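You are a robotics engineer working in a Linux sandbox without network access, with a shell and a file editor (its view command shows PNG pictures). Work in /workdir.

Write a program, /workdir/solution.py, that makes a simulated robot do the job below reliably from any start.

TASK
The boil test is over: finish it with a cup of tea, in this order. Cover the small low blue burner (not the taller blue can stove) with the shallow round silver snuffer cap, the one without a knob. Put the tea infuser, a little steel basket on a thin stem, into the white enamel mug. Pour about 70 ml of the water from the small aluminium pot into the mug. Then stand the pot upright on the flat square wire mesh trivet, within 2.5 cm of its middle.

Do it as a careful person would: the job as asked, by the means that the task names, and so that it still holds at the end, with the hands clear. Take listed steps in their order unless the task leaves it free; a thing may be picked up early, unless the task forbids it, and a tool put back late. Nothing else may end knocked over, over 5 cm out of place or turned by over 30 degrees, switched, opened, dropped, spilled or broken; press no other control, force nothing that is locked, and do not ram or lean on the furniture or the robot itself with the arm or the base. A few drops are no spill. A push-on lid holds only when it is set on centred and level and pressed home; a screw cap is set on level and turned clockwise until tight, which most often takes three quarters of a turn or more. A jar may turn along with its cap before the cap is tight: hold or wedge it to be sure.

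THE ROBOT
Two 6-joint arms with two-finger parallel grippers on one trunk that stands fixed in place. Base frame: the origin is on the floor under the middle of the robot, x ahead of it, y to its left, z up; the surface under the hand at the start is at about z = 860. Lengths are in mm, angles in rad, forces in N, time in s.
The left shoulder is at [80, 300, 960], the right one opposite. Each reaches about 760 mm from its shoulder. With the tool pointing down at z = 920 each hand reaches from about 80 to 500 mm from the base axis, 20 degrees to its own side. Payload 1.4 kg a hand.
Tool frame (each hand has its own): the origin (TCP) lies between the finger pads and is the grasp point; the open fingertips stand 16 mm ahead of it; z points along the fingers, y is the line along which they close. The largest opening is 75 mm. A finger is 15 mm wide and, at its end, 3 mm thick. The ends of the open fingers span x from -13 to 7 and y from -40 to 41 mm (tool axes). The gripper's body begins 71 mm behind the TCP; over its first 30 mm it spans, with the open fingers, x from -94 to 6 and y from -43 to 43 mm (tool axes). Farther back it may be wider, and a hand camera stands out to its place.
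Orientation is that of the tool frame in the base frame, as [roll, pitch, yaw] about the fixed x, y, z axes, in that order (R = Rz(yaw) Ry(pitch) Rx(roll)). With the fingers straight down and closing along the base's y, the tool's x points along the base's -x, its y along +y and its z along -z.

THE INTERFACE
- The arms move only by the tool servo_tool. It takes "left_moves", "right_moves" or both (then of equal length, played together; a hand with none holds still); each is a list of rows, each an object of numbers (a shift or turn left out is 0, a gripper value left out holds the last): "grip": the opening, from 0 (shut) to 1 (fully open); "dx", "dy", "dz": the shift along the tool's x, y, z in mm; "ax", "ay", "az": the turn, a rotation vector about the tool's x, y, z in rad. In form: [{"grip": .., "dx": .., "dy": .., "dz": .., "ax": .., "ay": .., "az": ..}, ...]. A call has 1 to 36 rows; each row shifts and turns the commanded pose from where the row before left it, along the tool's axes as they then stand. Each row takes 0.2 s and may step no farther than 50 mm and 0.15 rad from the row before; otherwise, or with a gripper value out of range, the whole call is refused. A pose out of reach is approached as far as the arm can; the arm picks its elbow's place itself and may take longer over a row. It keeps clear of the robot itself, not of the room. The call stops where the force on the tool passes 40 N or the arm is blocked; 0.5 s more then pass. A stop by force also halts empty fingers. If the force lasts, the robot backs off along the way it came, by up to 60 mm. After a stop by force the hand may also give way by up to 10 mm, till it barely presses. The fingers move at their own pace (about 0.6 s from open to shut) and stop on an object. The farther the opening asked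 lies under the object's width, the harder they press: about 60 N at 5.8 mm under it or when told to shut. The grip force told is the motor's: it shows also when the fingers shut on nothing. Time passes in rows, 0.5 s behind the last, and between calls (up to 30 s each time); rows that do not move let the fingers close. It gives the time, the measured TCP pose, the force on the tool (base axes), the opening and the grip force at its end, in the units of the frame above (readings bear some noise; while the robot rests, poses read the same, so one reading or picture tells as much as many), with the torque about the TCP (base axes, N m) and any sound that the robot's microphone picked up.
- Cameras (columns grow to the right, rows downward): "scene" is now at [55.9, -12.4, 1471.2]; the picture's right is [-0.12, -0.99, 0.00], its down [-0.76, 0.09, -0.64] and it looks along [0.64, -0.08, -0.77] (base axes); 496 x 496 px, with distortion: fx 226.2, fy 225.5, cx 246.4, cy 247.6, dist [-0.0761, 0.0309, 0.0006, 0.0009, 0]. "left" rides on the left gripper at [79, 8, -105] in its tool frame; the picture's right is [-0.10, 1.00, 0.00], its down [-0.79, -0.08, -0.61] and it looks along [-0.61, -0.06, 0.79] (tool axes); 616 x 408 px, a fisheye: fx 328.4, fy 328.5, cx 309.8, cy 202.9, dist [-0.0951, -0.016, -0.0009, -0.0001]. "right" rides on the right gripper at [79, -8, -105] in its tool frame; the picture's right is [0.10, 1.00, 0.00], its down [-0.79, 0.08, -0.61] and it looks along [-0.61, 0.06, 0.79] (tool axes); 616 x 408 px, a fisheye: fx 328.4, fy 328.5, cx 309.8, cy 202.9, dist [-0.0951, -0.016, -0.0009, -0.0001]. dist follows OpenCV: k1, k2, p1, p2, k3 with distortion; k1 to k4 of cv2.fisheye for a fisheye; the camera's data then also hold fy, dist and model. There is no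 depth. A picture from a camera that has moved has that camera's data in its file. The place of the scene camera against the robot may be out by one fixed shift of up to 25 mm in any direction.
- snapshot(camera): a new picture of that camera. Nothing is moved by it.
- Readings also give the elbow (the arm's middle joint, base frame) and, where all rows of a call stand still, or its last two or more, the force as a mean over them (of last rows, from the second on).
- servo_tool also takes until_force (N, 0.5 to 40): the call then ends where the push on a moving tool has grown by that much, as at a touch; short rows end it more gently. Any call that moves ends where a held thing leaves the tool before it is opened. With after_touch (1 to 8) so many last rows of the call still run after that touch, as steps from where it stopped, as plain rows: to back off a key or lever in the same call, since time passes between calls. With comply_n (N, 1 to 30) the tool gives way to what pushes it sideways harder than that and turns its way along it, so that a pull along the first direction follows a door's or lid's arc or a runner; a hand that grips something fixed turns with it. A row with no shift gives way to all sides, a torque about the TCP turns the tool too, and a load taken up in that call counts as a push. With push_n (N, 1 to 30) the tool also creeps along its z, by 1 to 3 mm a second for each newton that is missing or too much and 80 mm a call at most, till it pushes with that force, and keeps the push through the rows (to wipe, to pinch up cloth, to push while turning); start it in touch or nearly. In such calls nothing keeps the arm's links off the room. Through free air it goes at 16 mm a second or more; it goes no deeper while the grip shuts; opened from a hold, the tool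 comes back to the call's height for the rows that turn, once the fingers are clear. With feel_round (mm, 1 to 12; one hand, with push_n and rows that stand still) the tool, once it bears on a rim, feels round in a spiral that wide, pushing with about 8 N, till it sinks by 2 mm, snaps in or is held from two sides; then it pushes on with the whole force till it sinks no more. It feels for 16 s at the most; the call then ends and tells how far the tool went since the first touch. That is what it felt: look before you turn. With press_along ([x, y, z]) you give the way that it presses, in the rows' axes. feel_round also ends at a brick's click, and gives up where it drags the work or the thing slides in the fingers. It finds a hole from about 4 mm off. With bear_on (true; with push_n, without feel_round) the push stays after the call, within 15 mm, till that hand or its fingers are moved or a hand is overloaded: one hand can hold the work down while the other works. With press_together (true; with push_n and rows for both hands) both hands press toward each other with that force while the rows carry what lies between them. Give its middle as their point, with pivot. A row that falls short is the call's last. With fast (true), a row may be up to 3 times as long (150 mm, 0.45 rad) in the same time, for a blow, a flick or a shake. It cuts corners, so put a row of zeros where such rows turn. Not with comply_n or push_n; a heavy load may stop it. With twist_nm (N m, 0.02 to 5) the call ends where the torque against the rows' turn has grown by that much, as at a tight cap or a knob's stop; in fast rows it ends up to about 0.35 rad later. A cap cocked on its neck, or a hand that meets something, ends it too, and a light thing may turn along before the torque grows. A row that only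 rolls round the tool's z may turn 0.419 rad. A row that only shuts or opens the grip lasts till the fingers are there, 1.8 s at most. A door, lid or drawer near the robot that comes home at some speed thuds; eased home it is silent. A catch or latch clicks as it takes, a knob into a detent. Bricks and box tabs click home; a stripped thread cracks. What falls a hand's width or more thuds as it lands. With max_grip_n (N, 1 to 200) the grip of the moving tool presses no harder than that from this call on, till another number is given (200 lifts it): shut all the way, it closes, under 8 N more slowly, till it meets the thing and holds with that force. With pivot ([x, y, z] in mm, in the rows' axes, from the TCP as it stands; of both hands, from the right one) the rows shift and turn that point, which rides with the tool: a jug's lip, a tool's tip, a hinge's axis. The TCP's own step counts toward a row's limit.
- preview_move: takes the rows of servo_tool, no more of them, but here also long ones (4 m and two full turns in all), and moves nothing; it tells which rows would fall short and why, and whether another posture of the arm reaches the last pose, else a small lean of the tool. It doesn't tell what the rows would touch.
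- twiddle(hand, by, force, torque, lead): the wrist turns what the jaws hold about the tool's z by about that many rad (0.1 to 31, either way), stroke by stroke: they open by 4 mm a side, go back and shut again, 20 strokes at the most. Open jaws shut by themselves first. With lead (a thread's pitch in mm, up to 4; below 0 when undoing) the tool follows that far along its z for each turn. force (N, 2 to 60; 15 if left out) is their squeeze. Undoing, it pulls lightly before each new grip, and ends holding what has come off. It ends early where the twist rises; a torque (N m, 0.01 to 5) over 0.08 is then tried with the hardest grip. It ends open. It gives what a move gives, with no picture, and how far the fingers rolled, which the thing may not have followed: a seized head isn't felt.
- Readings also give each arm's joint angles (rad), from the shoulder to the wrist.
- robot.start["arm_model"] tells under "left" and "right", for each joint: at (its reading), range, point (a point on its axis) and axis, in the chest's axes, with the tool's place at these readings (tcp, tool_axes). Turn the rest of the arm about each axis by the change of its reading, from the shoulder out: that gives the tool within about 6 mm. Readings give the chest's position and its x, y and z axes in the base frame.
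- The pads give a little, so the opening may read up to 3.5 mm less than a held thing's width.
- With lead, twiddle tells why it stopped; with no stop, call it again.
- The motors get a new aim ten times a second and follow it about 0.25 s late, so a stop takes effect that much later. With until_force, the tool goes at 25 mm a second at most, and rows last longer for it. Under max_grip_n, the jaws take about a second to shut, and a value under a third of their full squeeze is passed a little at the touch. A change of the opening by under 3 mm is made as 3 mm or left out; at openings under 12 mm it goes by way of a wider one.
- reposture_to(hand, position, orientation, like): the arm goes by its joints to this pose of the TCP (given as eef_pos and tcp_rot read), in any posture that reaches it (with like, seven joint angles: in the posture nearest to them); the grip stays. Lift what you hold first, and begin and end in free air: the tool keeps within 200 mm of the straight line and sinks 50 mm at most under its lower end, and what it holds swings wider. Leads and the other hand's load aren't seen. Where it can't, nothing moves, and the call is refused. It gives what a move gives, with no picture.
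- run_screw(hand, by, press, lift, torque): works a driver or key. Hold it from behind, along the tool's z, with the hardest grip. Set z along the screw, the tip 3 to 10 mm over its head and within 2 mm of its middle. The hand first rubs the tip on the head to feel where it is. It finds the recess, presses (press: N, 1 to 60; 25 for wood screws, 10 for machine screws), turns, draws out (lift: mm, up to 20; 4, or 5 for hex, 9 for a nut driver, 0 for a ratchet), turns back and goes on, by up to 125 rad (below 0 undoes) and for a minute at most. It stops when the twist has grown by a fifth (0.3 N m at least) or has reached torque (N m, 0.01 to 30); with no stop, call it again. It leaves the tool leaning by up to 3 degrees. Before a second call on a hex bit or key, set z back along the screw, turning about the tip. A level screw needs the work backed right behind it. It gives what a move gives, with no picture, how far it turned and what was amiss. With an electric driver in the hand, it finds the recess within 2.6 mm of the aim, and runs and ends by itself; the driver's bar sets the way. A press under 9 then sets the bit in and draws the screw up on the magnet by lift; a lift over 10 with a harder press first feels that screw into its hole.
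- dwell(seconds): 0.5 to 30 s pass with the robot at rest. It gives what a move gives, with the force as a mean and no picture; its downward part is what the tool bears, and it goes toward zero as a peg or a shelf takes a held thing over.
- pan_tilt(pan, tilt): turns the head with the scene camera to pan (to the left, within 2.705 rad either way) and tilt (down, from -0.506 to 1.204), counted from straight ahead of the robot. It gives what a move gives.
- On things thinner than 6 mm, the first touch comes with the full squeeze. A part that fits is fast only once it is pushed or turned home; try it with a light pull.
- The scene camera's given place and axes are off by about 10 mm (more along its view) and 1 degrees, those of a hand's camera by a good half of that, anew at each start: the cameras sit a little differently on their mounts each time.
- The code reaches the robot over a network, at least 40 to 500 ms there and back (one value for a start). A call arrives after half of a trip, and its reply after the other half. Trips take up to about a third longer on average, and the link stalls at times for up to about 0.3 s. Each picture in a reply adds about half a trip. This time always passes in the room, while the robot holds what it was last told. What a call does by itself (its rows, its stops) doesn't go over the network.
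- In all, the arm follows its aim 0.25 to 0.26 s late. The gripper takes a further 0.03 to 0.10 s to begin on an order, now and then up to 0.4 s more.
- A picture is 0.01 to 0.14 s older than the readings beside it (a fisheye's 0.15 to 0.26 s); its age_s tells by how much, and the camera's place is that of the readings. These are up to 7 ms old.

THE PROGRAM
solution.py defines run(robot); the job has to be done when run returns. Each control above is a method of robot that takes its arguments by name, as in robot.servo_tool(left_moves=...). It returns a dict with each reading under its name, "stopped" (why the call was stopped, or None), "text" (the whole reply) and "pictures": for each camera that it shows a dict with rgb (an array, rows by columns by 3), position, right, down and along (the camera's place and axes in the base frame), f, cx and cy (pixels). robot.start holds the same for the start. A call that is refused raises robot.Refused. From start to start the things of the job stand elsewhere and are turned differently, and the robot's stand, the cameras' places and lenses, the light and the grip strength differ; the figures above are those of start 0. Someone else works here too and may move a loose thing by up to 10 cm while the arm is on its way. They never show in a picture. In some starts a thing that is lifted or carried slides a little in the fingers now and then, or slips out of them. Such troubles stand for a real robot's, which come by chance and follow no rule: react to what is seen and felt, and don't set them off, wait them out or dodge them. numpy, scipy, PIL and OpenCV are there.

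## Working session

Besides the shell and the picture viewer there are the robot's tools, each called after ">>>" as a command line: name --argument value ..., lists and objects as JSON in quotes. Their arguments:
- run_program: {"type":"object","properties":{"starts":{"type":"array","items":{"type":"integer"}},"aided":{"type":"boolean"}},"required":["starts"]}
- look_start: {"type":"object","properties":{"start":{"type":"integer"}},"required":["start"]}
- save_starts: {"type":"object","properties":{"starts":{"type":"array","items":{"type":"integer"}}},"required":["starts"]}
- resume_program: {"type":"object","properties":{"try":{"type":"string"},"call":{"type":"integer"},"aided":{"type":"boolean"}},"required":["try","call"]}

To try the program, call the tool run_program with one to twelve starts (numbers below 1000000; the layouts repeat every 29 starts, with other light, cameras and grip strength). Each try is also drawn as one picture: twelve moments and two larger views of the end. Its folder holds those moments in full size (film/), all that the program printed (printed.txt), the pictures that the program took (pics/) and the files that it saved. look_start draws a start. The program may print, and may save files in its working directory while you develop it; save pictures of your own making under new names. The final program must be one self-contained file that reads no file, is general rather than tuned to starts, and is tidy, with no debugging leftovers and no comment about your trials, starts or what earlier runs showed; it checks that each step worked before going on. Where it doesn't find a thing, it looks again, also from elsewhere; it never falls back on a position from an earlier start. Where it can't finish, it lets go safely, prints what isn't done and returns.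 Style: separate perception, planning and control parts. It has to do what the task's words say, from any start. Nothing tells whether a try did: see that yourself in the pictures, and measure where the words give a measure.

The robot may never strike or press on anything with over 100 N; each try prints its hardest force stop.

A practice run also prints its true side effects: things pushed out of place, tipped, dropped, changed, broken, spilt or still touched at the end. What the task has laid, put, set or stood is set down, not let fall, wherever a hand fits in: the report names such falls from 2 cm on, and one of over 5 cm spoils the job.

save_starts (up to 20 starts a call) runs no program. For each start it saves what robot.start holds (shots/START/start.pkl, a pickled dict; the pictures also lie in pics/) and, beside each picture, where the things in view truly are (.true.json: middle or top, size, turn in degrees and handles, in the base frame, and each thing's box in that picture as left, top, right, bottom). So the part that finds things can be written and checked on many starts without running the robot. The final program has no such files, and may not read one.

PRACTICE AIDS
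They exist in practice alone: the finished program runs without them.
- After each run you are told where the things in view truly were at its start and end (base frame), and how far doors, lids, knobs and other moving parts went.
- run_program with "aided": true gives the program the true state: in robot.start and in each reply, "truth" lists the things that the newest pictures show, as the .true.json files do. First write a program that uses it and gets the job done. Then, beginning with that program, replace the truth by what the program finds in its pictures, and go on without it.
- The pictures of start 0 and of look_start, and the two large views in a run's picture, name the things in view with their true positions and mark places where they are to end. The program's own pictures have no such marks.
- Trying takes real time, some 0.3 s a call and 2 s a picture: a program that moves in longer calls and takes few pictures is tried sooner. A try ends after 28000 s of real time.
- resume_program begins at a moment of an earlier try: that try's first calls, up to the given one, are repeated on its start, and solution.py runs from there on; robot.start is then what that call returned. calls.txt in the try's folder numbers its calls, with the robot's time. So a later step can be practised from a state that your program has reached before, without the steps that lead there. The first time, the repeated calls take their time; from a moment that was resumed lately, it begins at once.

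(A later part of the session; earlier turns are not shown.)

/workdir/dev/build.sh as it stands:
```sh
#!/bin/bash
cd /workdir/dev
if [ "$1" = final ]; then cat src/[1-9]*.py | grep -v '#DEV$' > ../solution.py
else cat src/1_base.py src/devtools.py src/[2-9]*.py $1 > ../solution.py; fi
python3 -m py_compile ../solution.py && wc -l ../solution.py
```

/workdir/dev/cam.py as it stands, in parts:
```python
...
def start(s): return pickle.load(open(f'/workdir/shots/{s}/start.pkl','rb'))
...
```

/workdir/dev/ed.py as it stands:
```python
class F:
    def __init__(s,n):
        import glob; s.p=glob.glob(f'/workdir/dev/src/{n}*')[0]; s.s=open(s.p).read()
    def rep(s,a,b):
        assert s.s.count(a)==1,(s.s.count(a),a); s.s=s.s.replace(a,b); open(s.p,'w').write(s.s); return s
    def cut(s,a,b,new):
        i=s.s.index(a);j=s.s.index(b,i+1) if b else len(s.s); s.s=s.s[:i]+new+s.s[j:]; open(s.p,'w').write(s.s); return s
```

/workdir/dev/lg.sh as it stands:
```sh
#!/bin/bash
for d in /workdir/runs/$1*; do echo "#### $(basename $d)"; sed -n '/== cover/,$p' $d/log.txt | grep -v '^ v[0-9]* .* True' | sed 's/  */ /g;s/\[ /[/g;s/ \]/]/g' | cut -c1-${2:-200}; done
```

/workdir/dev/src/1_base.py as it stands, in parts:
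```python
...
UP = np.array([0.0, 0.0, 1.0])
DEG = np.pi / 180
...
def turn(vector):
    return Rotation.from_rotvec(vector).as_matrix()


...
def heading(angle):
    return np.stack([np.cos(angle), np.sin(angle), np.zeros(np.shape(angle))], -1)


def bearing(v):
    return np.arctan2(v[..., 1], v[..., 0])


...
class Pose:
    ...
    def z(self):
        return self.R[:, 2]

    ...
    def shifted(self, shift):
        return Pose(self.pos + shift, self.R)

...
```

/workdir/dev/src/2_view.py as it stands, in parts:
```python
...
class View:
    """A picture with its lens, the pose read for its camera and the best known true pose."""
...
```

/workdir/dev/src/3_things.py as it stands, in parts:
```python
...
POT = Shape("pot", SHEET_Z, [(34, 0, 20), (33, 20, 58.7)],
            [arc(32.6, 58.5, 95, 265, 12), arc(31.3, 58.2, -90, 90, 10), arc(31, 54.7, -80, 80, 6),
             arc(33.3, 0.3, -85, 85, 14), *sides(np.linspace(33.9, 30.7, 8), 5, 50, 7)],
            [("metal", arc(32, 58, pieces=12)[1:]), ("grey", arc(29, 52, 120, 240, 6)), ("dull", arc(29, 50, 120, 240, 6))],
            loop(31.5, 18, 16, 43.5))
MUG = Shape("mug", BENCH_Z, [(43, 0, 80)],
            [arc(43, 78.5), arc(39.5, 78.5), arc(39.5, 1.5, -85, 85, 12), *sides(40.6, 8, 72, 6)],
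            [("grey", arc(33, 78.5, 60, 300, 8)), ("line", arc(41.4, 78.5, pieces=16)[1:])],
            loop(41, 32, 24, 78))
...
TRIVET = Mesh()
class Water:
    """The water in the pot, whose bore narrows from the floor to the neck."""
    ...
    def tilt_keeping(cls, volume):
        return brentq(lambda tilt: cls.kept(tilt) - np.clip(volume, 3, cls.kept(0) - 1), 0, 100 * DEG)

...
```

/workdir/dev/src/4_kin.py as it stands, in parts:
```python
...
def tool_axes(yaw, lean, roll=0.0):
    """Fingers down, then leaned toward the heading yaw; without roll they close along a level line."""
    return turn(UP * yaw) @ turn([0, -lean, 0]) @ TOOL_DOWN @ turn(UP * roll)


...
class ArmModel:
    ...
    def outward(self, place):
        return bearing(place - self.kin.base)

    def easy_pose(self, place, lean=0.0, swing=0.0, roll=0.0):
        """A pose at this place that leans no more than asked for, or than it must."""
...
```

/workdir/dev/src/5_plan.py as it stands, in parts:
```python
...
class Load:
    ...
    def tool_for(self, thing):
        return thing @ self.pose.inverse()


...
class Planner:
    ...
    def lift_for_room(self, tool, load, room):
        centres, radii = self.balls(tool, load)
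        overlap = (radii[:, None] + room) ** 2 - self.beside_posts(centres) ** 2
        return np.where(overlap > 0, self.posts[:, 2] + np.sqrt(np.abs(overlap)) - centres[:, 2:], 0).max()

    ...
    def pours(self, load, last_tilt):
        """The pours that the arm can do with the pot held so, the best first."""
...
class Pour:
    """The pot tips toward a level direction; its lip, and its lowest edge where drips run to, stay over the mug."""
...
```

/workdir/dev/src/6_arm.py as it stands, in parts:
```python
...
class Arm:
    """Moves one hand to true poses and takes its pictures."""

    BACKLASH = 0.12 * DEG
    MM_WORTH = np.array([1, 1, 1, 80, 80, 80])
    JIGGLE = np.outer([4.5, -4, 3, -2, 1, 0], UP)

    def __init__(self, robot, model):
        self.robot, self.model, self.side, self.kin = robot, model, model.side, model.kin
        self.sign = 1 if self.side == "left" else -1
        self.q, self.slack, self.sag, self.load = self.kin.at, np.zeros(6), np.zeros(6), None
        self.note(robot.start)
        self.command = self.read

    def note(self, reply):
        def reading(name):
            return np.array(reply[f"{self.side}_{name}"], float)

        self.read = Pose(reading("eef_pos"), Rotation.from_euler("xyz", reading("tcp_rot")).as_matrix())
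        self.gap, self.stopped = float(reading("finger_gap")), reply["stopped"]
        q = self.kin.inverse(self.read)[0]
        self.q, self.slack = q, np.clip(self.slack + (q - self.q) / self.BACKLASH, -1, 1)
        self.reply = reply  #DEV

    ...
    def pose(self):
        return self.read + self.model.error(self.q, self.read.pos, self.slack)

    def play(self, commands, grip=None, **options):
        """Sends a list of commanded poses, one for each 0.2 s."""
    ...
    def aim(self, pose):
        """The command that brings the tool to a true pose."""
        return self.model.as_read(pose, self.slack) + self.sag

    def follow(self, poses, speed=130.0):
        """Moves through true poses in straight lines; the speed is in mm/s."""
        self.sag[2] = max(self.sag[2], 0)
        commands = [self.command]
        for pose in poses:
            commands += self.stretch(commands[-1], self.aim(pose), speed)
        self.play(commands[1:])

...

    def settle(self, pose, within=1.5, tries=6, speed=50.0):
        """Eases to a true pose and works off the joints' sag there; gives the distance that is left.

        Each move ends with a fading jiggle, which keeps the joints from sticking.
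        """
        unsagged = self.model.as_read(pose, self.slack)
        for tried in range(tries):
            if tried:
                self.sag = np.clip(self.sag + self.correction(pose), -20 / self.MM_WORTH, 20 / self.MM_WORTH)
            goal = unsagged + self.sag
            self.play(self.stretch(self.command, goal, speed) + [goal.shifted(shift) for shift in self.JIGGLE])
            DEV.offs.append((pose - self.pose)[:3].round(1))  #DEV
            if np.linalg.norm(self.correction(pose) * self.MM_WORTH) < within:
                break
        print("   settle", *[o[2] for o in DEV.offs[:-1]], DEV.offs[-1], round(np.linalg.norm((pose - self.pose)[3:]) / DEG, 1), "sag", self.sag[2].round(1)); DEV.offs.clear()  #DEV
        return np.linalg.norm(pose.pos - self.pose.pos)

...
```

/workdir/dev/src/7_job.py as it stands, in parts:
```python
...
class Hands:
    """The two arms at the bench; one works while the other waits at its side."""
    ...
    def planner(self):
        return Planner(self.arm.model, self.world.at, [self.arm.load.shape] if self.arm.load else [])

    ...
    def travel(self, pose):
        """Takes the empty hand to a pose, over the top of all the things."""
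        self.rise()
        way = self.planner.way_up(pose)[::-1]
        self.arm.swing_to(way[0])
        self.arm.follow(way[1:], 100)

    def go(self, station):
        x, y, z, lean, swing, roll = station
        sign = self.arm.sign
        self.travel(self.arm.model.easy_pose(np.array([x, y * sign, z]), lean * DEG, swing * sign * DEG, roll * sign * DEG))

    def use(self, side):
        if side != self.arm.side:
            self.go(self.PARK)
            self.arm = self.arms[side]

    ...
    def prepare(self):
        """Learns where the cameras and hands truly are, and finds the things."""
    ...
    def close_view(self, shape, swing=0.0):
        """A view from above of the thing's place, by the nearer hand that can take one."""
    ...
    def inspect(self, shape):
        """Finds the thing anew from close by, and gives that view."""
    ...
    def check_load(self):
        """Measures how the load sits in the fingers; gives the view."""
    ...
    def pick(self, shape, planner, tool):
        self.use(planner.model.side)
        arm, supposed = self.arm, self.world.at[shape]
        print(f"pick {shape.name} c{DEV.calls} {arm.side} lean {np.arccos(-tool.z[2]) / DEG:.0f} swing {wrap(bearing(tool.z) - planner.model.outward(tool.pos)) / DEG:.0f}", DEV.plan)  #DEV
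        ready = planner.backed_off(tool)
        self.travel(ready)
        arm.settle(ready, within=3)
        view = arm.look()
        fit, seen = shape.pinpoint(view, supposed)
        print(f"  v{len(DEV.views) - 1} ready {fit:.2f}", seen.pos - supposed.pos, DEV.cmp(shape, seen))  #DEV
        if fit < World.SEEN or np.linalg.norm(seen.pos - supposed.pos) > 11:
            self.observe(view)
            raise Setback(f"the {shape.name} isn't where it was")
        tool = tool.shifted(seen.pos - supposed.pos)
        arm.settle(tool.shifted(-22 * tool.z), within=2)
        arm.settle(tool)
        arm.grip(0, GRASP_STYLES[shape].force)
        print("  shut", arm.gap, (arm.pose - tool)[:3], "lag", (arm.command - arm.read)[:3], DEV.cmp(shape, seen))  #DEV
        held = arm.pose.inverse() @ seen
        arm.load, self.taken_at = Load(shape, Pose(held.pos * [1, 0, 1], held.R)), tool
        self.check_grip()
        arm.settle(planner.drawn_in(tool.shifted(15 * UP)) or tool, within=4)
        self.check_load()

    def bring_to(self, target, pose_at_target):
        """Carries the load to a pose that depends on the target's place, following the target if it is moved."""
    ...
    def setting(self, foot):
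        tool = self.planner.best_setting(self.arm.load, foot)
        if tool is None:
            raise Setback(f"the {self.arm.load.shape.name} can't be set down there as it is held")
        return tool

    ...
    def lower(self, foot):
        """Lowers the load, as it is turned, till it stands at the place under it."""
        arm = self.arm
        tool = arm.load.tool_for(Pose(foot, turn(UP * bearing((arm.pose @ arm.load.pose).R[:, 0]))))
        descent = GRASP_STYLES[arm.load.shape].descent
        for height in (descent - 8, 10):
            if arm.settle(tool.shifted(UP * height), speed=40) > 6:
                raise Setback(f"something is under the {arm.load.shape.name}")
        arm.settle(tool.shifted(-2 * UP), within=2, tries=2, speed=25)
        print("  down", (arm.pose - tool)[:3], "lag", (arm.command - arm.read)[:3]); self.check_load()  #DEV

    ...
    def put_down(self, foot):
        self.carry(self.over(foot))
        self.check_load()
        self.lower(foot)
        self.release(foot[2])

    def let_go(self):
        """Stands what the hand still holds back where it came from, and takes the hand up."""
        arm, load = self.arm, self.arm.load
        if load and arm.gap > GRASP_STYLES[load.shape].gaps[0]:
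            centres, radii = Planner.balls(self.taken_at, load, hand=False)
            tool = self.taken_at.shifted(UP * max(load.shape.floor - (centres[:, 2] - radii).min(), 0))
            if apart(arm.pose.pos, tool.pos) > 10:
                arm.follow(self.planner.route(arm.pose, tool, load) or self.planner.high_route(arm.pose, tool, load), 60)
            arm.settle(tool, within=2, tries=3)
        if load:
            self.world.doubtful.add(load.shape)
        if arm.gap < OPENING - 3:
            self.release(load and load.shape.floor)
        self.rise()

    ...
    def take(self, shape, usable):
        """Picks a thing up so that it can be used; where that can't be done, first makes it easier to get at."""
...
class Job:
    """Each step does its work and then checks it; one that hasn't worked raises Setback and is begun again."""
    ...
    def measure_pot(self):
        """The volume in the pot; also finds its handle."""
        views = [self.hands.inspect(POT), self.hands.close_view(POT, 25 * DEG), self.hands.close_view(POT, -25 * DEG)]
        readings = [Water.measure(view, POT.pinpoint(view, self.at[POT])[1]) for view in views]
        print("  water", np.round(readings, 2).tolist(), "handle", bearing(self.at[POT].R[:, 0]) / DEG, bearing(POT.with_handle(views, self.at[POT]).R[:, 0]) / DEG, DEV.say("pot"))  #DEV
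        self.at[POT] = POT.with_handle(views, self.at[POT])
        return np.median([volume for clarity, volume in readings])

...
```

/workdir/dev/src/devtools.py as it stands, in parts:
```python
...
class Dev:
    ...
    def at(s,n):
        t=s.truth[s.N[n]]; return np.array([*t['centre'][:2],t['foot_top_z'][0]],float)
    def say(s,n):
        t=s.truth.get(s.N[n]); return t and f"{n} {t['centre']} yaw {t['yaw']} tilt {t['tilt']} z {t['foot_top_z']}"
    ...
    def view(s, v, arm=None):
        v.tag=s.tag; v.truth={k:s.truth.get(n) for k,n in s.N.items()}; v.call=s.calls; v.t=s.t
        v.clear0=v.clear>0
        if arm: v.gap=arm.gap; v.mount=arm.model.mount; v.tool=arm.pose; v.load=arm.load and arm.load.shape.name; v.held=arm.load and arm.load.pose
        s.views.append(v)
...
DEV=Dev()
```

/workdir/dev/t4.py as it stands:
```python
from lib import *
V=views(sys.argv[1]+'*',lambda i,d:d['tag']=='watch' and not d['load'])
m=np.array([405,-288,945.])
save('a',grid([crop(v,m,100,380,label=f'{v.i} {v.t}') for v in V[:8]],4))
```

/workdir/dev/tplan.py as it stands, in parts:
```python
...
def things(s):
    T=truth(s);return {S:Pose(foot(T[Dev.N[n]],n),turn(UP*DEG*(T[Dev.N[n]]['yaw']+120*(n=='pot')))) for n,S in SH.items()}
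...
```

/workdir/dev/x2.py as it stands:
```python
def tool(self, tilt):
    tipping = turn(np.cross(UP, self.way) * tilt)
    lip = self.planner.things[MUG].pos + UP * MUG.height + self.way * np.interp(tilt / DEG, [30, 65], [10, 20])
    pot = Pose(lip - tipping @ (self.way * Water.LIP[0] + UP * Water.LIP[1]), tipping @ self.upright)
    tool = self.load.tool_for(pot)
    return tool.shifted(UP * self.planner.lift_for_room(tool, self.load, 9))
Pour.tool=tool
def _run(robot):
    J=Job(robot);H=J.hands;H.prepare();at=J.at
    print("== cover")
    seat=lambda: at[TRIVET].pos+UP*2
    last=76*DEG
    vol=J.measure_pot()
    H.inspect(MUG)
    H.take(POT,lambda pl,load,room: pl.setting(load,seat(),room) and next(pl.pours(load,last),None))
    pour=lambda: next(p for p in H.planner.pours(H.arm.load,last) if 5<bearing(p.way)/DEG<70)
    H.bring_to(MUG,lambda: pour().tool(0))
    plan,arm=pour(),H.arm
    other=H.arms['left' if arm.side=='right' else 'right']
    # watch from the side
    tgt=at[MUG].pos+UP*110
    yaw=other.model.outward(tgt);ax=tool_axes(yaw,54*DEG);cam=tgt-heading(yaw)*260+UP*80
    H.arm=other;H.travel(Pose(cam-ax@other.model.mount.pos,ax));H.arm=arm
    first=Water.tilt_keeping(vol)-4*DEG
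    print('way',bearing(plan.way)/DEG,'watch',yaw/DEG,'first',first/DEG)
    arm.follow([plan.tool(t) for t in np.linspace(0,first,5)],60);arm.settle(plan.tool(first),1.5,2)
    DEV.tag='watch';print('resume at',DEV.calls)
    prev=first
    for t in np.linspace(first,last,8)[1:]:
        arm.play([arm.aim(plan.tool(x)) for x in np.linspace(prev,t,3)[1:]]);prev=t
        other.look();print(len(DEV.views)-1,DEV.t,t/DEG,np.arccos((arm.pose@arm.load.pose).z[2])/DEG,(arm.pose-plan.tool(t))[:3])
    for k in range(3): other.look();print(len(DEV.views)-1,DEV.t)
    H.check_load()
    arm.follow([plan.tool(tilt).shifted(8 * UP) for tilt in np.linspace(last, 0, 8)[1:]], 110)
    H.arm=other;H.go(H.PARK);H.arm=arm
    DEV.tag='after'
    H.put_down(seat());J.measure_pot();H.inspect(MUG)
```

```bash
cd /workdir/dev; grep belief ../runs/015*/log.txt | sed 's/  */ /g'; ./lg.sh 015 130 | grep -v '|'; python3 t4.py 015
```

```text
belief left [ 1.13 -0.04 -1.59 -3.7 -1.3 1.53 0.08 0.01 0.03 0.13 -0.07 0.11 0.04 -0.07 -0.01 -0.03 0.13 0.06 -0.06]
belief right [-1.31 -0.41 -0.17 -0.62 1.2 -1.5 0.06 0.02 -0.04 -0.08 -0.05 -0.02 0.01 0.01 0.03 -0.03 0. -0.51 -0.11]
#### 015_start5
== cover
 water [[0.73, 93.94], [0.04, 132.78], [0.7, 96.24]] handle 159.0 177.0 pot [667.0, -93.0, 891.0] yaw 49.0 tilt 0 z [862.0, 920.0]
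pick pot c66 right lean 46 swing 0 (24, 0)
 settle 10.5 [-0.7 -0.3 -0.7] 0.3 sag 10.4
 v16 ready 0.61 [3.38 1.08 -0.19] vs truth [12.6 -20.6 -0.3] tilt 0.0/0
 settle -14.5 -3.3 3.1 2.2 6.0 [-0.5 -0. 2.5] 0.1 sag 3.9
 settle -7.1 [0.2 0.2 -0.9] 0.3 sag -3.2
 shut 62.3 [0.23 0.13 0.87] lag [-0.45 0.19 -3.88] vs truth [12.6 -20.6 -0.3] tilt 0.0/0
 settle 12.8 5.3 [0. -0.3 3.1] 0.4 sag 14.9
 v17 load 0.53 gap 62.3 [0.6 -0. -0.3 -0. -1.1] vs truth [11.2 -19.8 0.5] tilt 0.6/1
 settle -7.5 [-0.4 -0.1 -0.2] 0.3 sag 7.7
 v18 load 0.56 gap 62.3 [0.4 0.1 -0.7 0. 0.] vs truth [3.8 -10.5 1.7] tilt 0.2/1
 settle [0.3 -0.2 -2.9] 0.3 sag 7.7
 v19 load 0.46 gap 62.3 [0.5 0.2 0. 0. 0.4] vs truth [4.6 -11.4 1.] tilt 0.1/1
way 66.03460804046888 watch -59.91413245698695 first 36.125285591516615
 settle -3.8 [-0.4 -1. -0.1] 0.6 sag 3.9
resume at 100
20 220.8 41.8216733641571 41.377217128056984 [-0.14 -0.29 -1.43]
21 223.9 47.518061136797584 47.01322920718044 [0.09 0.36 -1.66]
22 227.0 53.21444890943806 52.4680324282353 [0.64 -0.28 -1.45]
23 230.1 58.910836682078546 53.902172304306546 [0.06 -2.37 0.13]
24 233.2 64.60722445471903 53.90207443179471 [-1.4 -5.78 2.52]
25 236.4 70.30361222735952 53.805434581688104 [-2.32 -8.01 5.36]
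26 239.5 76.0 53.8039917265163 [-3.22 -10.39 8.69]
27 241.3
28 243.2
29 245.0
 v30 load 0.51 gap 62.3 [-0.5 0. 0.8 -0. -0.4] vs truth [5.3 -10.7 0.4] tilt 53.5/54
 v31 load 0.51 gap 62.3 [0.3 -0.2 -0.3 -0. 0.8] vs truth [12.8 -13.5 1.3] tilt 20.2/20
 settle -115.9 -94.3 -91.6 -93.9 -92.6 [-2.7 -0.3 -89.8] 8.6 sag -20.0
Traceback (most recent call last):
 File "solution.py", line 151, in run
 try: main(s.wrap(robot))
 ~~~~^^^^^^^^^^^^^^^
 File "solution.py", line 1775, in _run
 H.put_down(seat());J.measure_pot();H.inspect(MUG)
 ~~~~~~~~~~^^^^^^^^
 File "solution.py", line 1572, in put_down
 self.lower(foot)
 ~~~~~~~~~~^^^^^^
 File "solution.py", line 1555, in lower
 raise Setback(f"something is under the {arm.load.shape.name}")
<run_path>.Setback: something is under the pot
```

View /workdir/view/a.png

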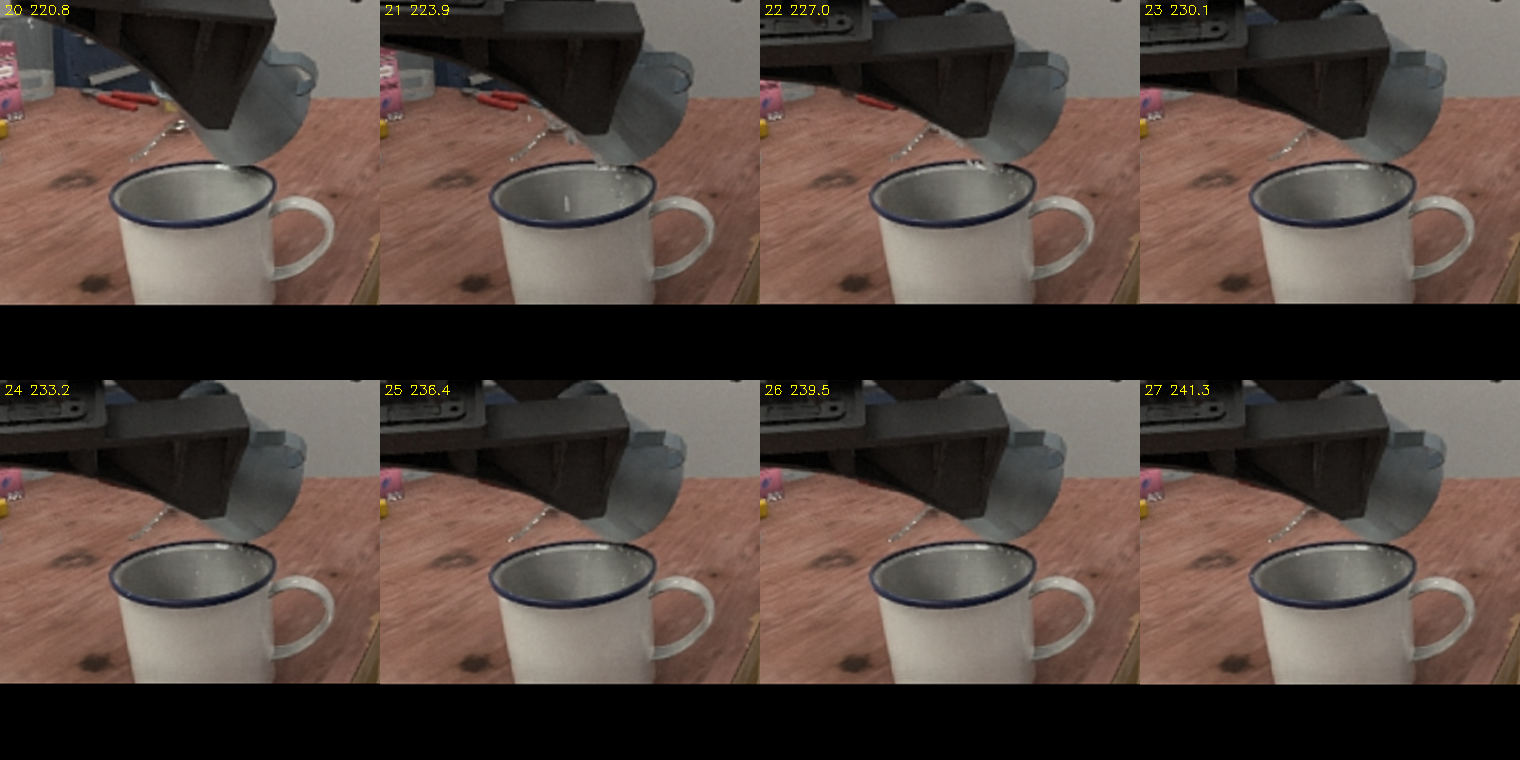

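```bash
cd /workdir/dev; cat > x1.py <<'E'
def _run(robot):
    print(robot.start['text'][:700]); print({k:v for k,v in robot.start.items() if k not in('text','pictures','truth','arm_model') and not k.startswith(('left','right'))})
E
./build.sh x1.py
```

```text
1740 ../solution.py
```

>>> resume_program --try "015_start5" --call 113 --aided true

```text
start 5: the program ran to its end; ended at 232 s after 0 calls; force stops 0; side effects: pot tipped; pot is still touched; picture: runs/016_start5/film.png
truly, at the start (base frame, mm): silver snuffer cap middle [625.0, 105.0, 871.0], turned 62.0 degrees; small blue burner middle [646.0, 13.0, 873.0], turned -89.0 degrees; steel tea infuser middle [358.0, 122.0, 912.0], turned 79.0 degrees; enamel mug middle [383.0, -279.0, 900.0], turned -166.0 degrees; aluminium pot middle [667.0, -93.0, 891.0], turned 49.0 degrees; mesh trivet top top [495.0, -20.0, 862.0], turned -90.0 degrees; scale power button middle [669.0, -232.0, 876.0], slid to -0.0 (shut 0.0, open 2.0); scale tare button middle [693.0, -315.0, 876.0], slid to -0.0 (shut 0.0, open 2.0); black digital scale middle [736.0, -257.0, 869.0], turned -74.0 degrees; white bottle cap middle [740.0, -395.0, 867.0], turned -90.0 degrees; green long lighter middle [619.0, 413.0, 870.0], turned -86.0 degrees; square mesh trivet middle [495.0, -20.0, 861.0], turned -90.0 degrees; teaspoon middle [605.0, -550.0, 867.0], turned -87.0 degrees; aluminium heat sheet middle [694.0, -20.0, 861.0], turned -90.0 degrees; stopwatch start button middle [717.0, 442.0, 878.0], slid to -0.0 (shut 0.0, open 2.0); aluminium pot lid middle [745.0, 355.0, 870.0], turned -90.0 degrees
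truly, at the end (base frame, mm): silver snuffer cap middle [625.0, 105.0, 871.0], turned 62.0 degrees; small blue burner middle [646.0, 13.0, 873.0], turned -89.0 degrees; steel tea infuser middle [358.0, 122.0, 912.0], turned 79.0 degrees; enamel mug middle [383.0, -279.0, 900.0], turned -166.0 degrees; aluminium pot middle [383.0, -296.0, 991.0], turned 46.0 degrees; mesh trivet top top [495.0, -20.0, 862.0], turned -90.0 degrees; square mesh trivet middle [495.0, -20.0, 861.0], turned -90.0 degrees; scale power button middle [669.0, -232.0, 876.0], slid to -0.0 (shut 0.0, open 2.0); scale tare button middle [693.0, -315.0, 876.0], slid to -0.0 (shut 0.0, open 2.0); black digital scale middle [736.0, -257.0, 869.0], turned -74.0 degrees; teaspoon middle [605.0, -550.0, 867.0], turned -87.0 degrees; white bottle cap middle [740.0, -395.0, 867.0], turned -90.0 degrees; aluminium heat sheet middle [694.0, -20.0, 861.0], turned -90.0 degrees
truly, parts that move: scale power button slides from 0 (shut) to 2 (open) mm: -0 at the start, -0 to -0 on the way, -0 at the end; scale tare button slides from 0 (shut) to 2 (open) mm: -0 at the start, -0 to -0 on the way, -0 at the end; stopwatch start button slides from 0 (shut) to 2 (open) mm: -0 at the start, -0 to -0 on the way, -0 at the end; thermometer power button slides from 0 (shut) to 2 (open) mm: -0 at the start, -0 to -0 on the way, -0 at the end
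```

```bash
cd /workdir/dev; cat ../runs/016*/log.txt; cat > x1.py <<'E'
def _run(robot):
    H=Hands(robot)
    J=dict(none=[0],nine=[5,-4.5,4,-3.5,3,-2.5,2,-1,0],small=[2,-2,1.5,-1,0],long=[(8-k/2)*(-1)**k for k in range(17)])
    for side in('left','right'):
        H.use(side);a=H.arm;a.model.mount=Pose(np.array([79.,-8,-105]),np.eye(3))
        for P,lean in (([670,130*a.sign,970],50),):
            p=a.model.easy_pose(np.array(P,float),lean*DEG)
            for name,j in J.items():
                Arm.JIGGLE=np.outer(j,UP);print(side,name)
                H.travel(p.shifted(-42*p.z))
                for q in(p.shifted(-42*p.z),p.shifted(-22*p.z),p,p.shifted(15*UP)): a.settle(q,1.5,8)
E
./build.sh x1.py
```

```text
t: 232.1
left_eef_pos: [332.3, -151.5, 1044.7]
left_tcp_rot: [3.087, 0.865, 2.072]
left_force: [-1.3, 2.3, -0.4]
left_moment: [0.01, -0.04, -0.02]
left_finger_gap: 75.0
left_grip_force: 0.1
left_joint angles: [1.04, 0.398, 0.0, 1.293, 0.585, 1.602, -0.019]
left_elbow: [121.9, 193.9, 1202.8]
right_eef_pos: [393.2, -287.3, 998.7]
right_tcp_rot: [-2.573, 0.014, -2.496]
right_force: [-3.4, -1.6, -2.1]
right_moment: [0.09, 0.03, 0.04]
right_finger_gap: 62.3
right_grip_force: 51.1
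right_joint angles: [0.337, 0.168, 0.0, 1.677, 1.091, 2.105, -0.361]
right_elbow: [120.9, -279.1, 1219.9]
right hand out of reach, approached as far as the arm can: row 2 (row 2: the arm would meet the other arm; short b
{'stopped': None, 't': 232.1, 'chest position': [-0.1, -0.1, 960.1], 'chest axes': [[1.0, 0.0, 0.0], [0.0, 1.0, 0.0], [0.0, 0.0, 1.0]], 'head pan, tilt': [-0.328, 0.925]}
1749 ../solution.py
```

>>> run_program --starts '[5]' --aided true

```text
start 5: the program ran to its end; ended at 261 s after 107 calls; force stops 0; side effects: none; picture: runs/017_start5/film.png
truly, at the start (base frame, mm): silver snuffer cap middle [625.0, 105.0, 871.0], turned 62.0 degrees; small blue burner middle [646.0, 13.0, 873.0], turned -89.0 degrees; steel tea infuser middle [358.0, 122.0, 912.0], turned 79.0 degrees; enamel mug middle [383.0, -279.0, 900.0], turned -166.0 degrees; aluminium pot middle [667.0, -93.0, 891.0], turned 49.0 degrees; mesh trivet top top [495.0, -20.0, 862.0], turned -90.0 degrees; scale power button middle [669.0, -232.0, 876.0], slid to -0.0 (shut 0.0, open 2.0); scale tare button middle [693.0, -315.0, 876.0], slid to -0.0 (shut 0.0, open 2.0); black digital scale middle [736.0, -257.0, 869.0], turned -74.0 degrees; white bottle cap middle [740.0, -395.0, 867.0], turned -90.0 degrees; green long lighter middle [619.0, 413.0, 870.0], turned -86.0 degrees; square mesh trivet middle [495.0, -20.0, 861.0], turned -90.0 degrees; teaspoon middle [605.0, -550.0, 867.0], turned -87.0 degrees; aluminium heat sheet middle [694.0, -20.0, 861.0], turned -90.0 degrees; stopwatch start button middle [717.0, 442.0, 878.0], slid to -0.0 (shut 0.0, open 2.0); aluminium pot lid middle [745.0, 355.0, 870.0], turned -90.0 degrees
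truly, at the end (base frame, mm): silver snuffer cap middle [625.0, 105.0, 871.0], turned 62.0 degrees; small blue burner middle [646.0, 13.0, 873.0], turned -89.0 degrees; steel tea infuser middle [358.0, 122.0, 912.0], turned 79.0 degrees; aluminium pot middle [667.0, -93.0, 891.0], turned 49.0 degrees; mesh trivet top top [495.0, -20.0, 862.0], turned -90.0 degrees; scale power button middle [669.0, -232.0, 876.0], slid to -0.0 (shut 0.0, open 2.0); aluminium heat sheet middle [694.0, -20.0, 861.0], turned -90.0 degrees; black digital scale middle [736.0, -257.0, 869.0], turned -74.0 degrees; clear water bottle middle [852.0, -121.0, 958.0], turned -90.0 degrees; small mesh pot stand middle [739.0, 18.0, 880.0], turned -62.0 degrees; thermometer probe middle [856.0, -128.0, 981.0], turned -90.0 degrees; braided probe lead middle [863.0, -138.0, 937.0]; scale tare button middle [693.0, -315.0, 876.0], slid to -0.0 (shut 0.0, open 2.0); dark weighing dish middle [853.0, -231.0, 875.0], turned -90.0 degrees; square mesh trivet middle [495.0, -20.0, 861.0], turned -90.0 degrees; brass grommet middle [884.0, -173.0, 864.0], turned -90.0 degrees
truly, parts that move: scale power button slides from 0 (shut) to 2 (open) mm: -0 at the start, -0 to -0 on the way, -0 at the end; scale tare button slides from 0 (shut) to 2 (open) mm: -0 at the start, -0 to -0 on the way, -0 at the end; stopwatch start button slides from 0 (shut) to 2 (open) mm: -0 at the start, -0 to -0 on the way, -0 at the end; thermometer power button slides from 0 (shut) to 2 (open) mm: -0 at the start, -0 to -0 on the way, -0 at the end
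```

```bash
cd /workdir/dev; sed 's/  */ /g;s/\[ /[/g;s/settle//' ../runs/017*/log.txt
```

```text
left none
  -4.9 -2.3 [-0.9 -0.3 -0.6] 0.3 sag -7.1
  6.1 2.5 0.3 0.1 1.1 3.2 [0.4 0.1 -0.1] 0.3 sag 6.4
  -11.1 -5.4 3.3 2.9 [-0.8 0.3 0.7] 0.0 sag -3.9
  [-0.2 0. 0.7] 0.0 sag -3.9
left nine
  -4.6 -1.6 [0.6 0.1 1.2] 0.2 sag -6.2
  [-0.5 0.2 0.3] 0.1 sag -6.2
  -1.7 4.9 2.9 1.5 2.6 [-0.5 -0.3 1. ] 0.2 sag 4.0
  -1.9 -1.7 [0.4 -0.8 0. ] 0.1 sag 0.5
left small
  [0.2 -0.1 -1. ] 0.2 sag 0.0
  -5.3 [-0.2 0.4 0.1] 0.1 sag -5.2
  [-0.3 0.7 -0.8] 0.1 sag -5.2
  1.0 1.9 2.9 [-0.5 0.1 0.5] 0.3 sag 0.6
left long
  -4.5 [0.4 -0.1 -1.4] 0.1 sag -4.4
  [-0.2 0. -1. ] 0.1 sag -4.4
  -1.7 4.3 2.6 [-0.4 0.2 -0.7] 0.2 sag 0.8
  [-0.4 0. -0.3] 0.3 sag 0.8
right none
  -5.9 -3.2 [-0.5 0.2 0.9] 0.1 sag -9.0
  4.3 2.4 2.1 [-0.7 -0.4 -1.1] 0.3 sag -0.1
  -4.8 [-0.2 -0.5 -1.4] 0.1 sag -4.9
  4.4 1.7 [0.1 -0.2 0.1] 0.2 sag 1.1
right nine
  9.8 [0.3 0.2 0.1] 0.0 sag 9.8
  -13.0 [-0.1 0.4 -0.8] 0.1 sag -3.1
  [-0.1 -0.1 -1. ] 0.1 sag -3.1
  [-0.3 0.1 1. ] 0.1 sag -3.1
right small
  8.2 3.3 [0.1 -0. -0.9] 0.1 sag 11.5
  -14.4 [-0.4 -0.3 -1.3] 0.2 sag -2.9
  -3.0 [-0.4 0.5 -0.6] 0.1 sag -5.9
  [-0.8 0.1 1.1] 0.1 sag -5.9
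right long
  8.6 [-0.8 0.1 0.1] 0.1 sag 8.6
  -11.3 -1.8 2.6 1.4 [-0. 0.5 -0.1] 0.2 sag -0.3
  [0.1 0.2 -1.1] 0.1 sag -0.3
  5.3 [-0.2 0.2 0.1] 0.1 sag 5.0
```

```bash
cd /workdir/dev; python3 - <<'E'
from ed import F
from cam import start
f=F(6)
f.rep('[4.5, -4, 3, -2, 1, 0]','[2, -2, 1.5, -1, 0]').rep('within=1.5, tries=6','within=2.0, tries=7')
f.rep('''        self.gap, self.stopped = float(reading("finger_gap")), reply["stopped"]
''','''        self.gap = float(reading("finger_gap"))
        self.stopped = reply["stopped"] or ("it fell short" if "out of reach" in reply["text"] else None)
''')
f=F(7)
f.rep('-22 * tool.z), within=2)','-22 * tool.z))').rep('-2 * UP), within=2, tries=2','-2 * UP), tries=2').rep('tool, within=2, tries=3','tool, tries=3')
f5=start(5)['pictures']['scene']['f']
open('x2.py','w').write('''
def tool(self, tilt):
    tipping = turn(np.cross(UP, self.way) * tilt)
    lip = self.planner.things[MUG].pos + UP * MUG.height + self.way * np.interp(tilt / DEG, [30, 65], [10, 20])
    pot = Pose(lip - tipping @ (self.way * Water.LIP[0] + UP * Water.LIP[1]), tipping @ self.upright)
    tool = self.load.tool_for(pot)
    return tool.shifted(UP * self.planner.lift_for_room(tool, self.load, 18)+Pour.off)
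Pour.tool=tool;Pour.off=np.zeros(3)
def _run(robot):
    watch=abs(robot.start['pictures']['scene']['f']-%r)<1e-6
    J=Job(robot);H=J.hands;H.prepare();at=J.at
    print("== cover")
    seat=lambda: at[TRIVET].pos+UP*2
    vol=J.measure_pot()
    last=Water.tilt_keeping(vol-70)+8*DEG
    H.inspect(MUG)
    H.take(POT,lambda pl,load,room: pl.setting(load,seat(),room) and next(pl.pours(load,last),None))
    pour=lambda: next(p for p in H.planner.pours(H.arm.load,last) if 5<bearing(p.way)/DEG<70)
    H.bring_to(MUG,lambda: pour().tool(0))
    plan,arm=pour(),H.arm
    other=H.arms['left' if arm.side=='right' else 'right']
    first=Water.tilt_keeping(vol)-4*DEG
    if watch:
        tgt=at[MUG].pos+UP*100
        yaw=other.model.outward(tgt)-10*DEG;ax=tool_axes(yaw,54*DEG);cam=tgt-heading(yaw)*370+UP*25
        H.arm=other;H.travel(Pose(cam-ax@other.model.mount.pos,ax));H.arm=arm
    else: Pour.off=np.array([0,150,-40.]);arm.follow([plan.tool(0).shifted(40*UP)],60)
    print('way',bearing(plan.way)/DEG,'first',first/DEG,last/DEG)
    arm.follow([plan.tool(t) for t in np.linspace(0,first,5)],60);arm.settle(plan.tool(first))
    DEV.tag='watch';print('resume at',DEV.calls)
    def snap():
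        v=View(other.side,robot.snapshot(camera=other.side)['pictures'][other.side]);v.pose=v.read=other.pose@other.model.mount;DEV.view(v,other)
    T=np.linspace(first,last,19)[1:]
    if watch:
        snap()
        for seg in(T[:8],T[8:13],T[13:]):
            arm.play([arm.aim(plan.tool(x)) for x in seg]);snap();snap()
            print(len(DEV.views)-1,DEV.t,seg[-1]/DEG,np.arccos((arm.pose@arm.load.pose).z[2])/DEG,(arm.pose-plan.tool(seg[-1]))[:3],DEV.say('pot'))
        arm.play([arm.aim(plan.tool(last-k*8*DEG)) for k in(1,2,3)]);snap()
    else: arm.play([arm.aim(plan.tool(x)) for x in [*T,last,last,last,*(last-k*8*DEG for k in(1,2,3))]])
    H.check_load()
    arm.follow([plan.tool(tilt).shifted(8 * UP) for tilt in np.linspace(last-24*DEG, 0, 6)[1:]], 110)
    H.arm=other;H.go(H.PARK);H.arm=arm
    DEV.tag='after'
    H.put_down(seat());J.measure_pot();H.inspect(MUG);H.close_view(MUG,25*DEG);H.close_view(MUG,-25*DEG)
'''%f5)
E
./build.sh x2.py
```

```text
1784 ../solution.py
```

>>> run_program --starts '[5,34]' --aided true

```text
start 5: the program ran to its end; ended at 316 s after 157 calls; force stops 0; side effects: none; picture: runs/018_start5/film.png
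truly, at the start (base frame, mm): silver snuffer cap middle [625.0, 105.0, 871.0], turned 62.0 degrees; small blue burner middle [646.0, 13.0, 873.0], turned -89.0 degrees; steel tea infuser middle [358.0, 122.0, 912.0], turned 79.0 degrees; enamel mug middle [383.0, -279.0, 900.0], turned -166.0 degrees; aluminium pot middle [667.0, -93.0, 891.0], turned 49.0 degrees; mesh trivet top top [495.0, -20.0, 862.0], turned -90.0 degrees; scale power button middle [669.0, -232.0, 876.0], slid to -0.0 (shut 0.0, open 2.0); scale tare button middle [693.0, -315.0, 876.0], slid to -0.0 (shut 0.0, open 2.0); black digital scale middle [736.0, -257.0, 869.0], turned -74.0 degrees; white bottle cap middle [740.0, -395.0, 867.0], turned -90.0 degrees; green long lighter middle [619.0, 413.0, 870.0], turned -86.0 degrees; square mesh trivet middle [495.0, -20.0, 861.0], turned -90.0 degrees; teaspoon middle [605.0, -550.0, 867.0], turned -87.0 degrees; aluminium heat sheet middle [694.0, -20.0, 861.0], turned -90.0 degrees; stopwatch start button middle [717.0, 442.0, 878.0], slid to -0.0 (shut 0.0, open 2.0); aluminium pot lid middle [745.0, 355.0, 870.0], turned -90.0 degrees
truly, at the end (base frame, mm): silver snuffer cap middle [625.0, 105.0, 871.0], turned 62.0 degrees; small blue burner middle [646.0, 13.0, 873.0], turned -89.0 degrees; steel tea infuser middle [358.0, 122.0, 912.0], turned 79.0 degrees; enamel mug middle [383.0, -279.0, 900.0], turned -166.0 degrees; aluminium pot middle [492.0, -17.0, 891.0], turned 63.0 degrees; mesh trivet top top [495.0, -20.0, 862.0], turned -90.0 degrees; square mesh trivet middle [495.0, -20.0, 861.0], turned -90.0 degrees; scale power button middle [669.0, -232.0, 876.0], slid to -0.0 (shut 0.0, open 2.0); scale tare button middle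 [693.0, -315.0, 876.0], slid to -0.0 (shut 0.0, open 2.0); black digital scale middle [736.0, -257.0, 869.0], turned -74.0 degrees; lighter trigger middle [617.0, 440.0, 881.0], slid to -0.0 (shut 0.0, open 3.0); green long lighter middle [619.0, 413.0, 870.0], turned -86.0 degrees; teaspoon middle [605.0, -550.0, 867.0], turned -87.0 degrees; white bottle cap middle [740.0, -395.0, 867.0], turned -90.0 degrees; aluminium heat sheet middle [694.0, -21.0, 861.0], turned -90.0 degrees
truly, parts that move: scale power button slides from 0 (shut) to 2 (open) mm: -0 at the start, -0 to -0 on the way, -0 at the end; scale tare button slides from 0 (shut) to 2 (open) mm: -0 at the start, -0 to -0 on the way, -0 at the end; stopwatch start button slides from 0 (shut) to 2 (open) mm: -0 at the start, -0 to -0 on the way, -0 at the end; thermometer power button slides from 0 (shut) to 2 (open) mm: -0 at the start, -0 to -0 on the way, -0 at the end; lighter trigger slides from 0 (shut) to 3 (open) mm: -0 at the start, -0 to -0 on the way, -0 at the end; stopwatch reset button slides from 0 (shut) to 2 (open) mm: -0 at the start, -0 to -0 on the way, -0 at the end

start 34: the program ran to its end; ended at 163 s after 88 calls; force stops 0; side effects: pot is still touched; picture: runs/018_start34/film.png
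truly, at the start (base frame, mm): silver snuffer cap middle [625.0, 105.0, 871.0], turned 62.0 degrees; small blue burner middle [646.0, 13.0, 873.0], turned -89.0 degrees; steel tea infuser middle [358.0, 122.0, 912.0], turned 79.0 degrees; enamel mug middle [383.0, -279.0, 900.0], turned -166.0 degrees; aluminium pot middle [667.0, -93.0, 891.0], turned 49.0 degrees; mesh trivet top top [495.0, -20.0, 862.0], turned -90.0 degrees; scale power button middle [669.0, -232.0, 876.0], slid to -0.0 (shut 0.0, open 2.0); scale tare button middle [693.0, -315.0, 876.0], slid to -0.0 (shut 0.0, open 2.0); black digital scale middle [736.0, -257.0, 869.0], turned -74.0 degrees; white bottle cap middle [740.0, -395.0, 867.0], turned -90.0 degrees; green long lighter middle [619.0, 413.0, 870.0], turned -86.0 degrees; square mesh trivet middle [495.0, -20.0, 861.0], turned -90.0 degrees; teaspoon middle [605.0, -550.0, 867.0], turned -87.0 degrees; aluminium heat sheet middle [694.0, -20.0, 861.0], turned -90.0 degrees; stopwatch start button middle [717.0, 442.0, 878.0], slid to -0.0 (shut 0.0, open 2.0); aluminium pot lid middle [745.0, 355.0, 870.0], turned -90.0 degrees
truly, at the end (base frame, mm): silver snuffer cap middle [625.0, 105.0, 871.0], turned 62.0 degrees; small blue burner middle [646.0, 13.0, 873.0], turned -89.0 degrees; steel tea infuser middle [358.0, 122.0, 912.0], turned 79.0 degrees; enamel mug middle [383.0, -279.0, 900.0], turned -166.0 degrees; aluminium pot middle [311.0, -323.0, 1067.0], turned 55.0 degrees; mesh trivet top top [495.0, -20.0, 862.0], turned -90.0 degrees; green long lighter middle [619.0, 413.0, 870.0], turned -86.0 degrees; square mesh trivet middle [495.0, -20.0, 861.0], turned -90.0 degrees; scale power button middle [669.0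, -232.0, 876.0], slid to -0.0 (shut 0.0, open 2.0); teaspoon middle [605.0, -550.0, 867.0], turned -87.0 degrees
truly, parts that move: scale power button slides from 0 (shut) to 2 (open) mm: -0 at the start, -0 to -0 on the way, -0 at the end; scale tare button slides from 0 (shut) to 2 (open) mm: -0 at the start, -0 to -0 on the way, -0 at the end; stopwatch start button slides from 0 (shut) to 2 (open) mm: -0 at the start, -0 to -0 on the way, -0 at the end; thermometer power button slides from 0 (shut) to 2 (open) mm: -0 at the start, -0 to -0 on the way, -0 at the end; lighter trigger slides from 0 (shut) to 3 (open) mm: -0 at the start, -0 to -0 on the way, -0 at the end; stopwatch reset button slides from 0 (shut) to 2 (open) mm: -0 at the start, -0 to -0 on the way, -0 at the end
CRASH Traceback (most recent call last):
  File "solution.py", line 151, in run
    try: main(s.wrap(robot))
         ~~~~^^^^^^^^^^^^^^^
  File "solution.py", line 1758, in _run
    H.bring_to(MUG,lambda: pour().tool(0))
    ~~~~~~~~~~^^^^^^^^^^^^^^^^^^^^^^^^^^^^
  File "solution.py", line 1533, in bring_to
    raise Setback(f"the {target.name} isn't where it was")
<run_path>.Setback: the mug isn't where it was
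```

```bash
cd /workdir/dev; ./lg.sh 018 150 | grep -vE '\||settle'; python3 t4.py 018_start5
```

```text
#### 018_start34
== cover
 water [[0.74, 97.0], [0.53, 97.77], [0.69, 98.53]] handle 156.0 174.0 pot [667.0, -93.0, 891.0] yaw 49.0 tilt 0 z [862.0, 920.0]
pick pot c66 right lean 46 swing 0 (24, 0)
 v16 ready 0.35 [0.2 0.06 0.59] vs truth [8.9 -21.2 0.4] tilt 0.0/0
 shut 62.7 [0.18 -0.19 -0.88] lag [0.83 -1.3 -6.26] vs truth [8.9 -21.2 0.4] tilt 0.0/0
 v17 load 0.12 gap 62.7 [-0.5 0.2 1.5 0. 0.] vs truth [10.9 -19.8 1.4] tilt 0.1/0
 v18 load 0.31 gap 62.7 [-0.1 0. 1.7 0. 0.7] vs truth [4.4 -9.5 1.7] tilt 1.1/1
Traceback (most recent call last):
 File "solution.py", line 151, in run
 try: main(s.wrap(robot))
 ~~~~^^^^^^^^^^^^^^^
 File "solution.py", line 1758, in _run
 H.bring_to(MUG,lambda: pour().tool(0))
 ~~~~~~~~~~^^^^^^^^^^^^^^^^^^^^^^^^^^^^
 File "solution.py", line 1533, in bring_to
 raise Setback(f"the {target.name} isn't where it was")
<run_path>.Setback: the mug isn't where it was
#### 018_start5
== cover
 water [[0.73, 95.47], [0.7, 94.71], [0.69, 93.94]] handle 159.0 177.0 pot [667.0, -93.0, 891.0] yaw 49.0 tilt 0 z [862.0, 920.0]
pick pot c66 right lean 46 swing 0 (24, 0)
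 v16 ready 0.62 [-0.21 0.72 1.07] vs truth [9.5 -21.5 0.9] tilt 0.0/0
 shut 62.6 [0.47 -0.27 -1.13] lag [-0.69 -0.16 -7.37] vs truth [9.5 -20.5 0.9] tilt 0.0/0
 v17 load 0.53 gap 62.6 [-1.1 0.3 2.4 0. -0.8] vs truth [11.9 -20.2 1.] tilt 0.6/0
 v18 load 0.50 gap 62.6 [-0. -0.1 -0.4 0. -0.7] vs truth [4.8 -11.4 1.4] tilt 0.7/1
 v19 load 0.45 gap 62.6 [-0.6 -0.1 1.2 0. 0.4] vs truth [7.2 -10.6 1.5] tilt 0.4/1
way 66.03460804046888 first 36.623948851212624 76.1954559665598
resume at 96
22 213.0 54.21128534692248 53.67461996197508 [0.79 0.05 -0.38] pot [381.0, -296.0, 1001.0] yaw 46.0 tilt 54 z [950.0, 1052.0]
24 216.3 65.20337065674114 64.36071519831926 [1.33 -0.85 -0.25] pot [384.0, -292.0, 1000.0] yaw 39.0 tilt 65 z [950.0, 1050.0]
26 219.5 76.1954559665598 75.49675792327754 [0.99 -1.4 0.57] pot [386.0, -289.0, 998.0] yaw 22.0 tilt 76 z [950.0, 1046.0]
 v28 load 0.46 gap 62.3 [0.5 0. 0.7 0. 0.] vs truth [6.3 -12.3 -0.6] tilt 52.4/53
 v29 load 0.48 gap 62.3 [0.2 -0. -1.6 0. 0.] vs truth [13.1 -13.8 1.1] tilt 0.9/1
 down [2.86 1.53 1.03] lag [-3.31 -0.07 -8.15]
 v30 load 0.42 gap 62.3 [0. 0. 0. 0. 0.] vs truth [13.6 -14.1 1.4] tilt 0.9/1
 water [[0.73, 28.07], [0.77, 27.23], [0.71, 26.39]] handle -169.1210117996638 174.0 pot [492.0, -17.0, 891.0] yaw 63.0 tilt 0 z [862.0, 921.0]
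```

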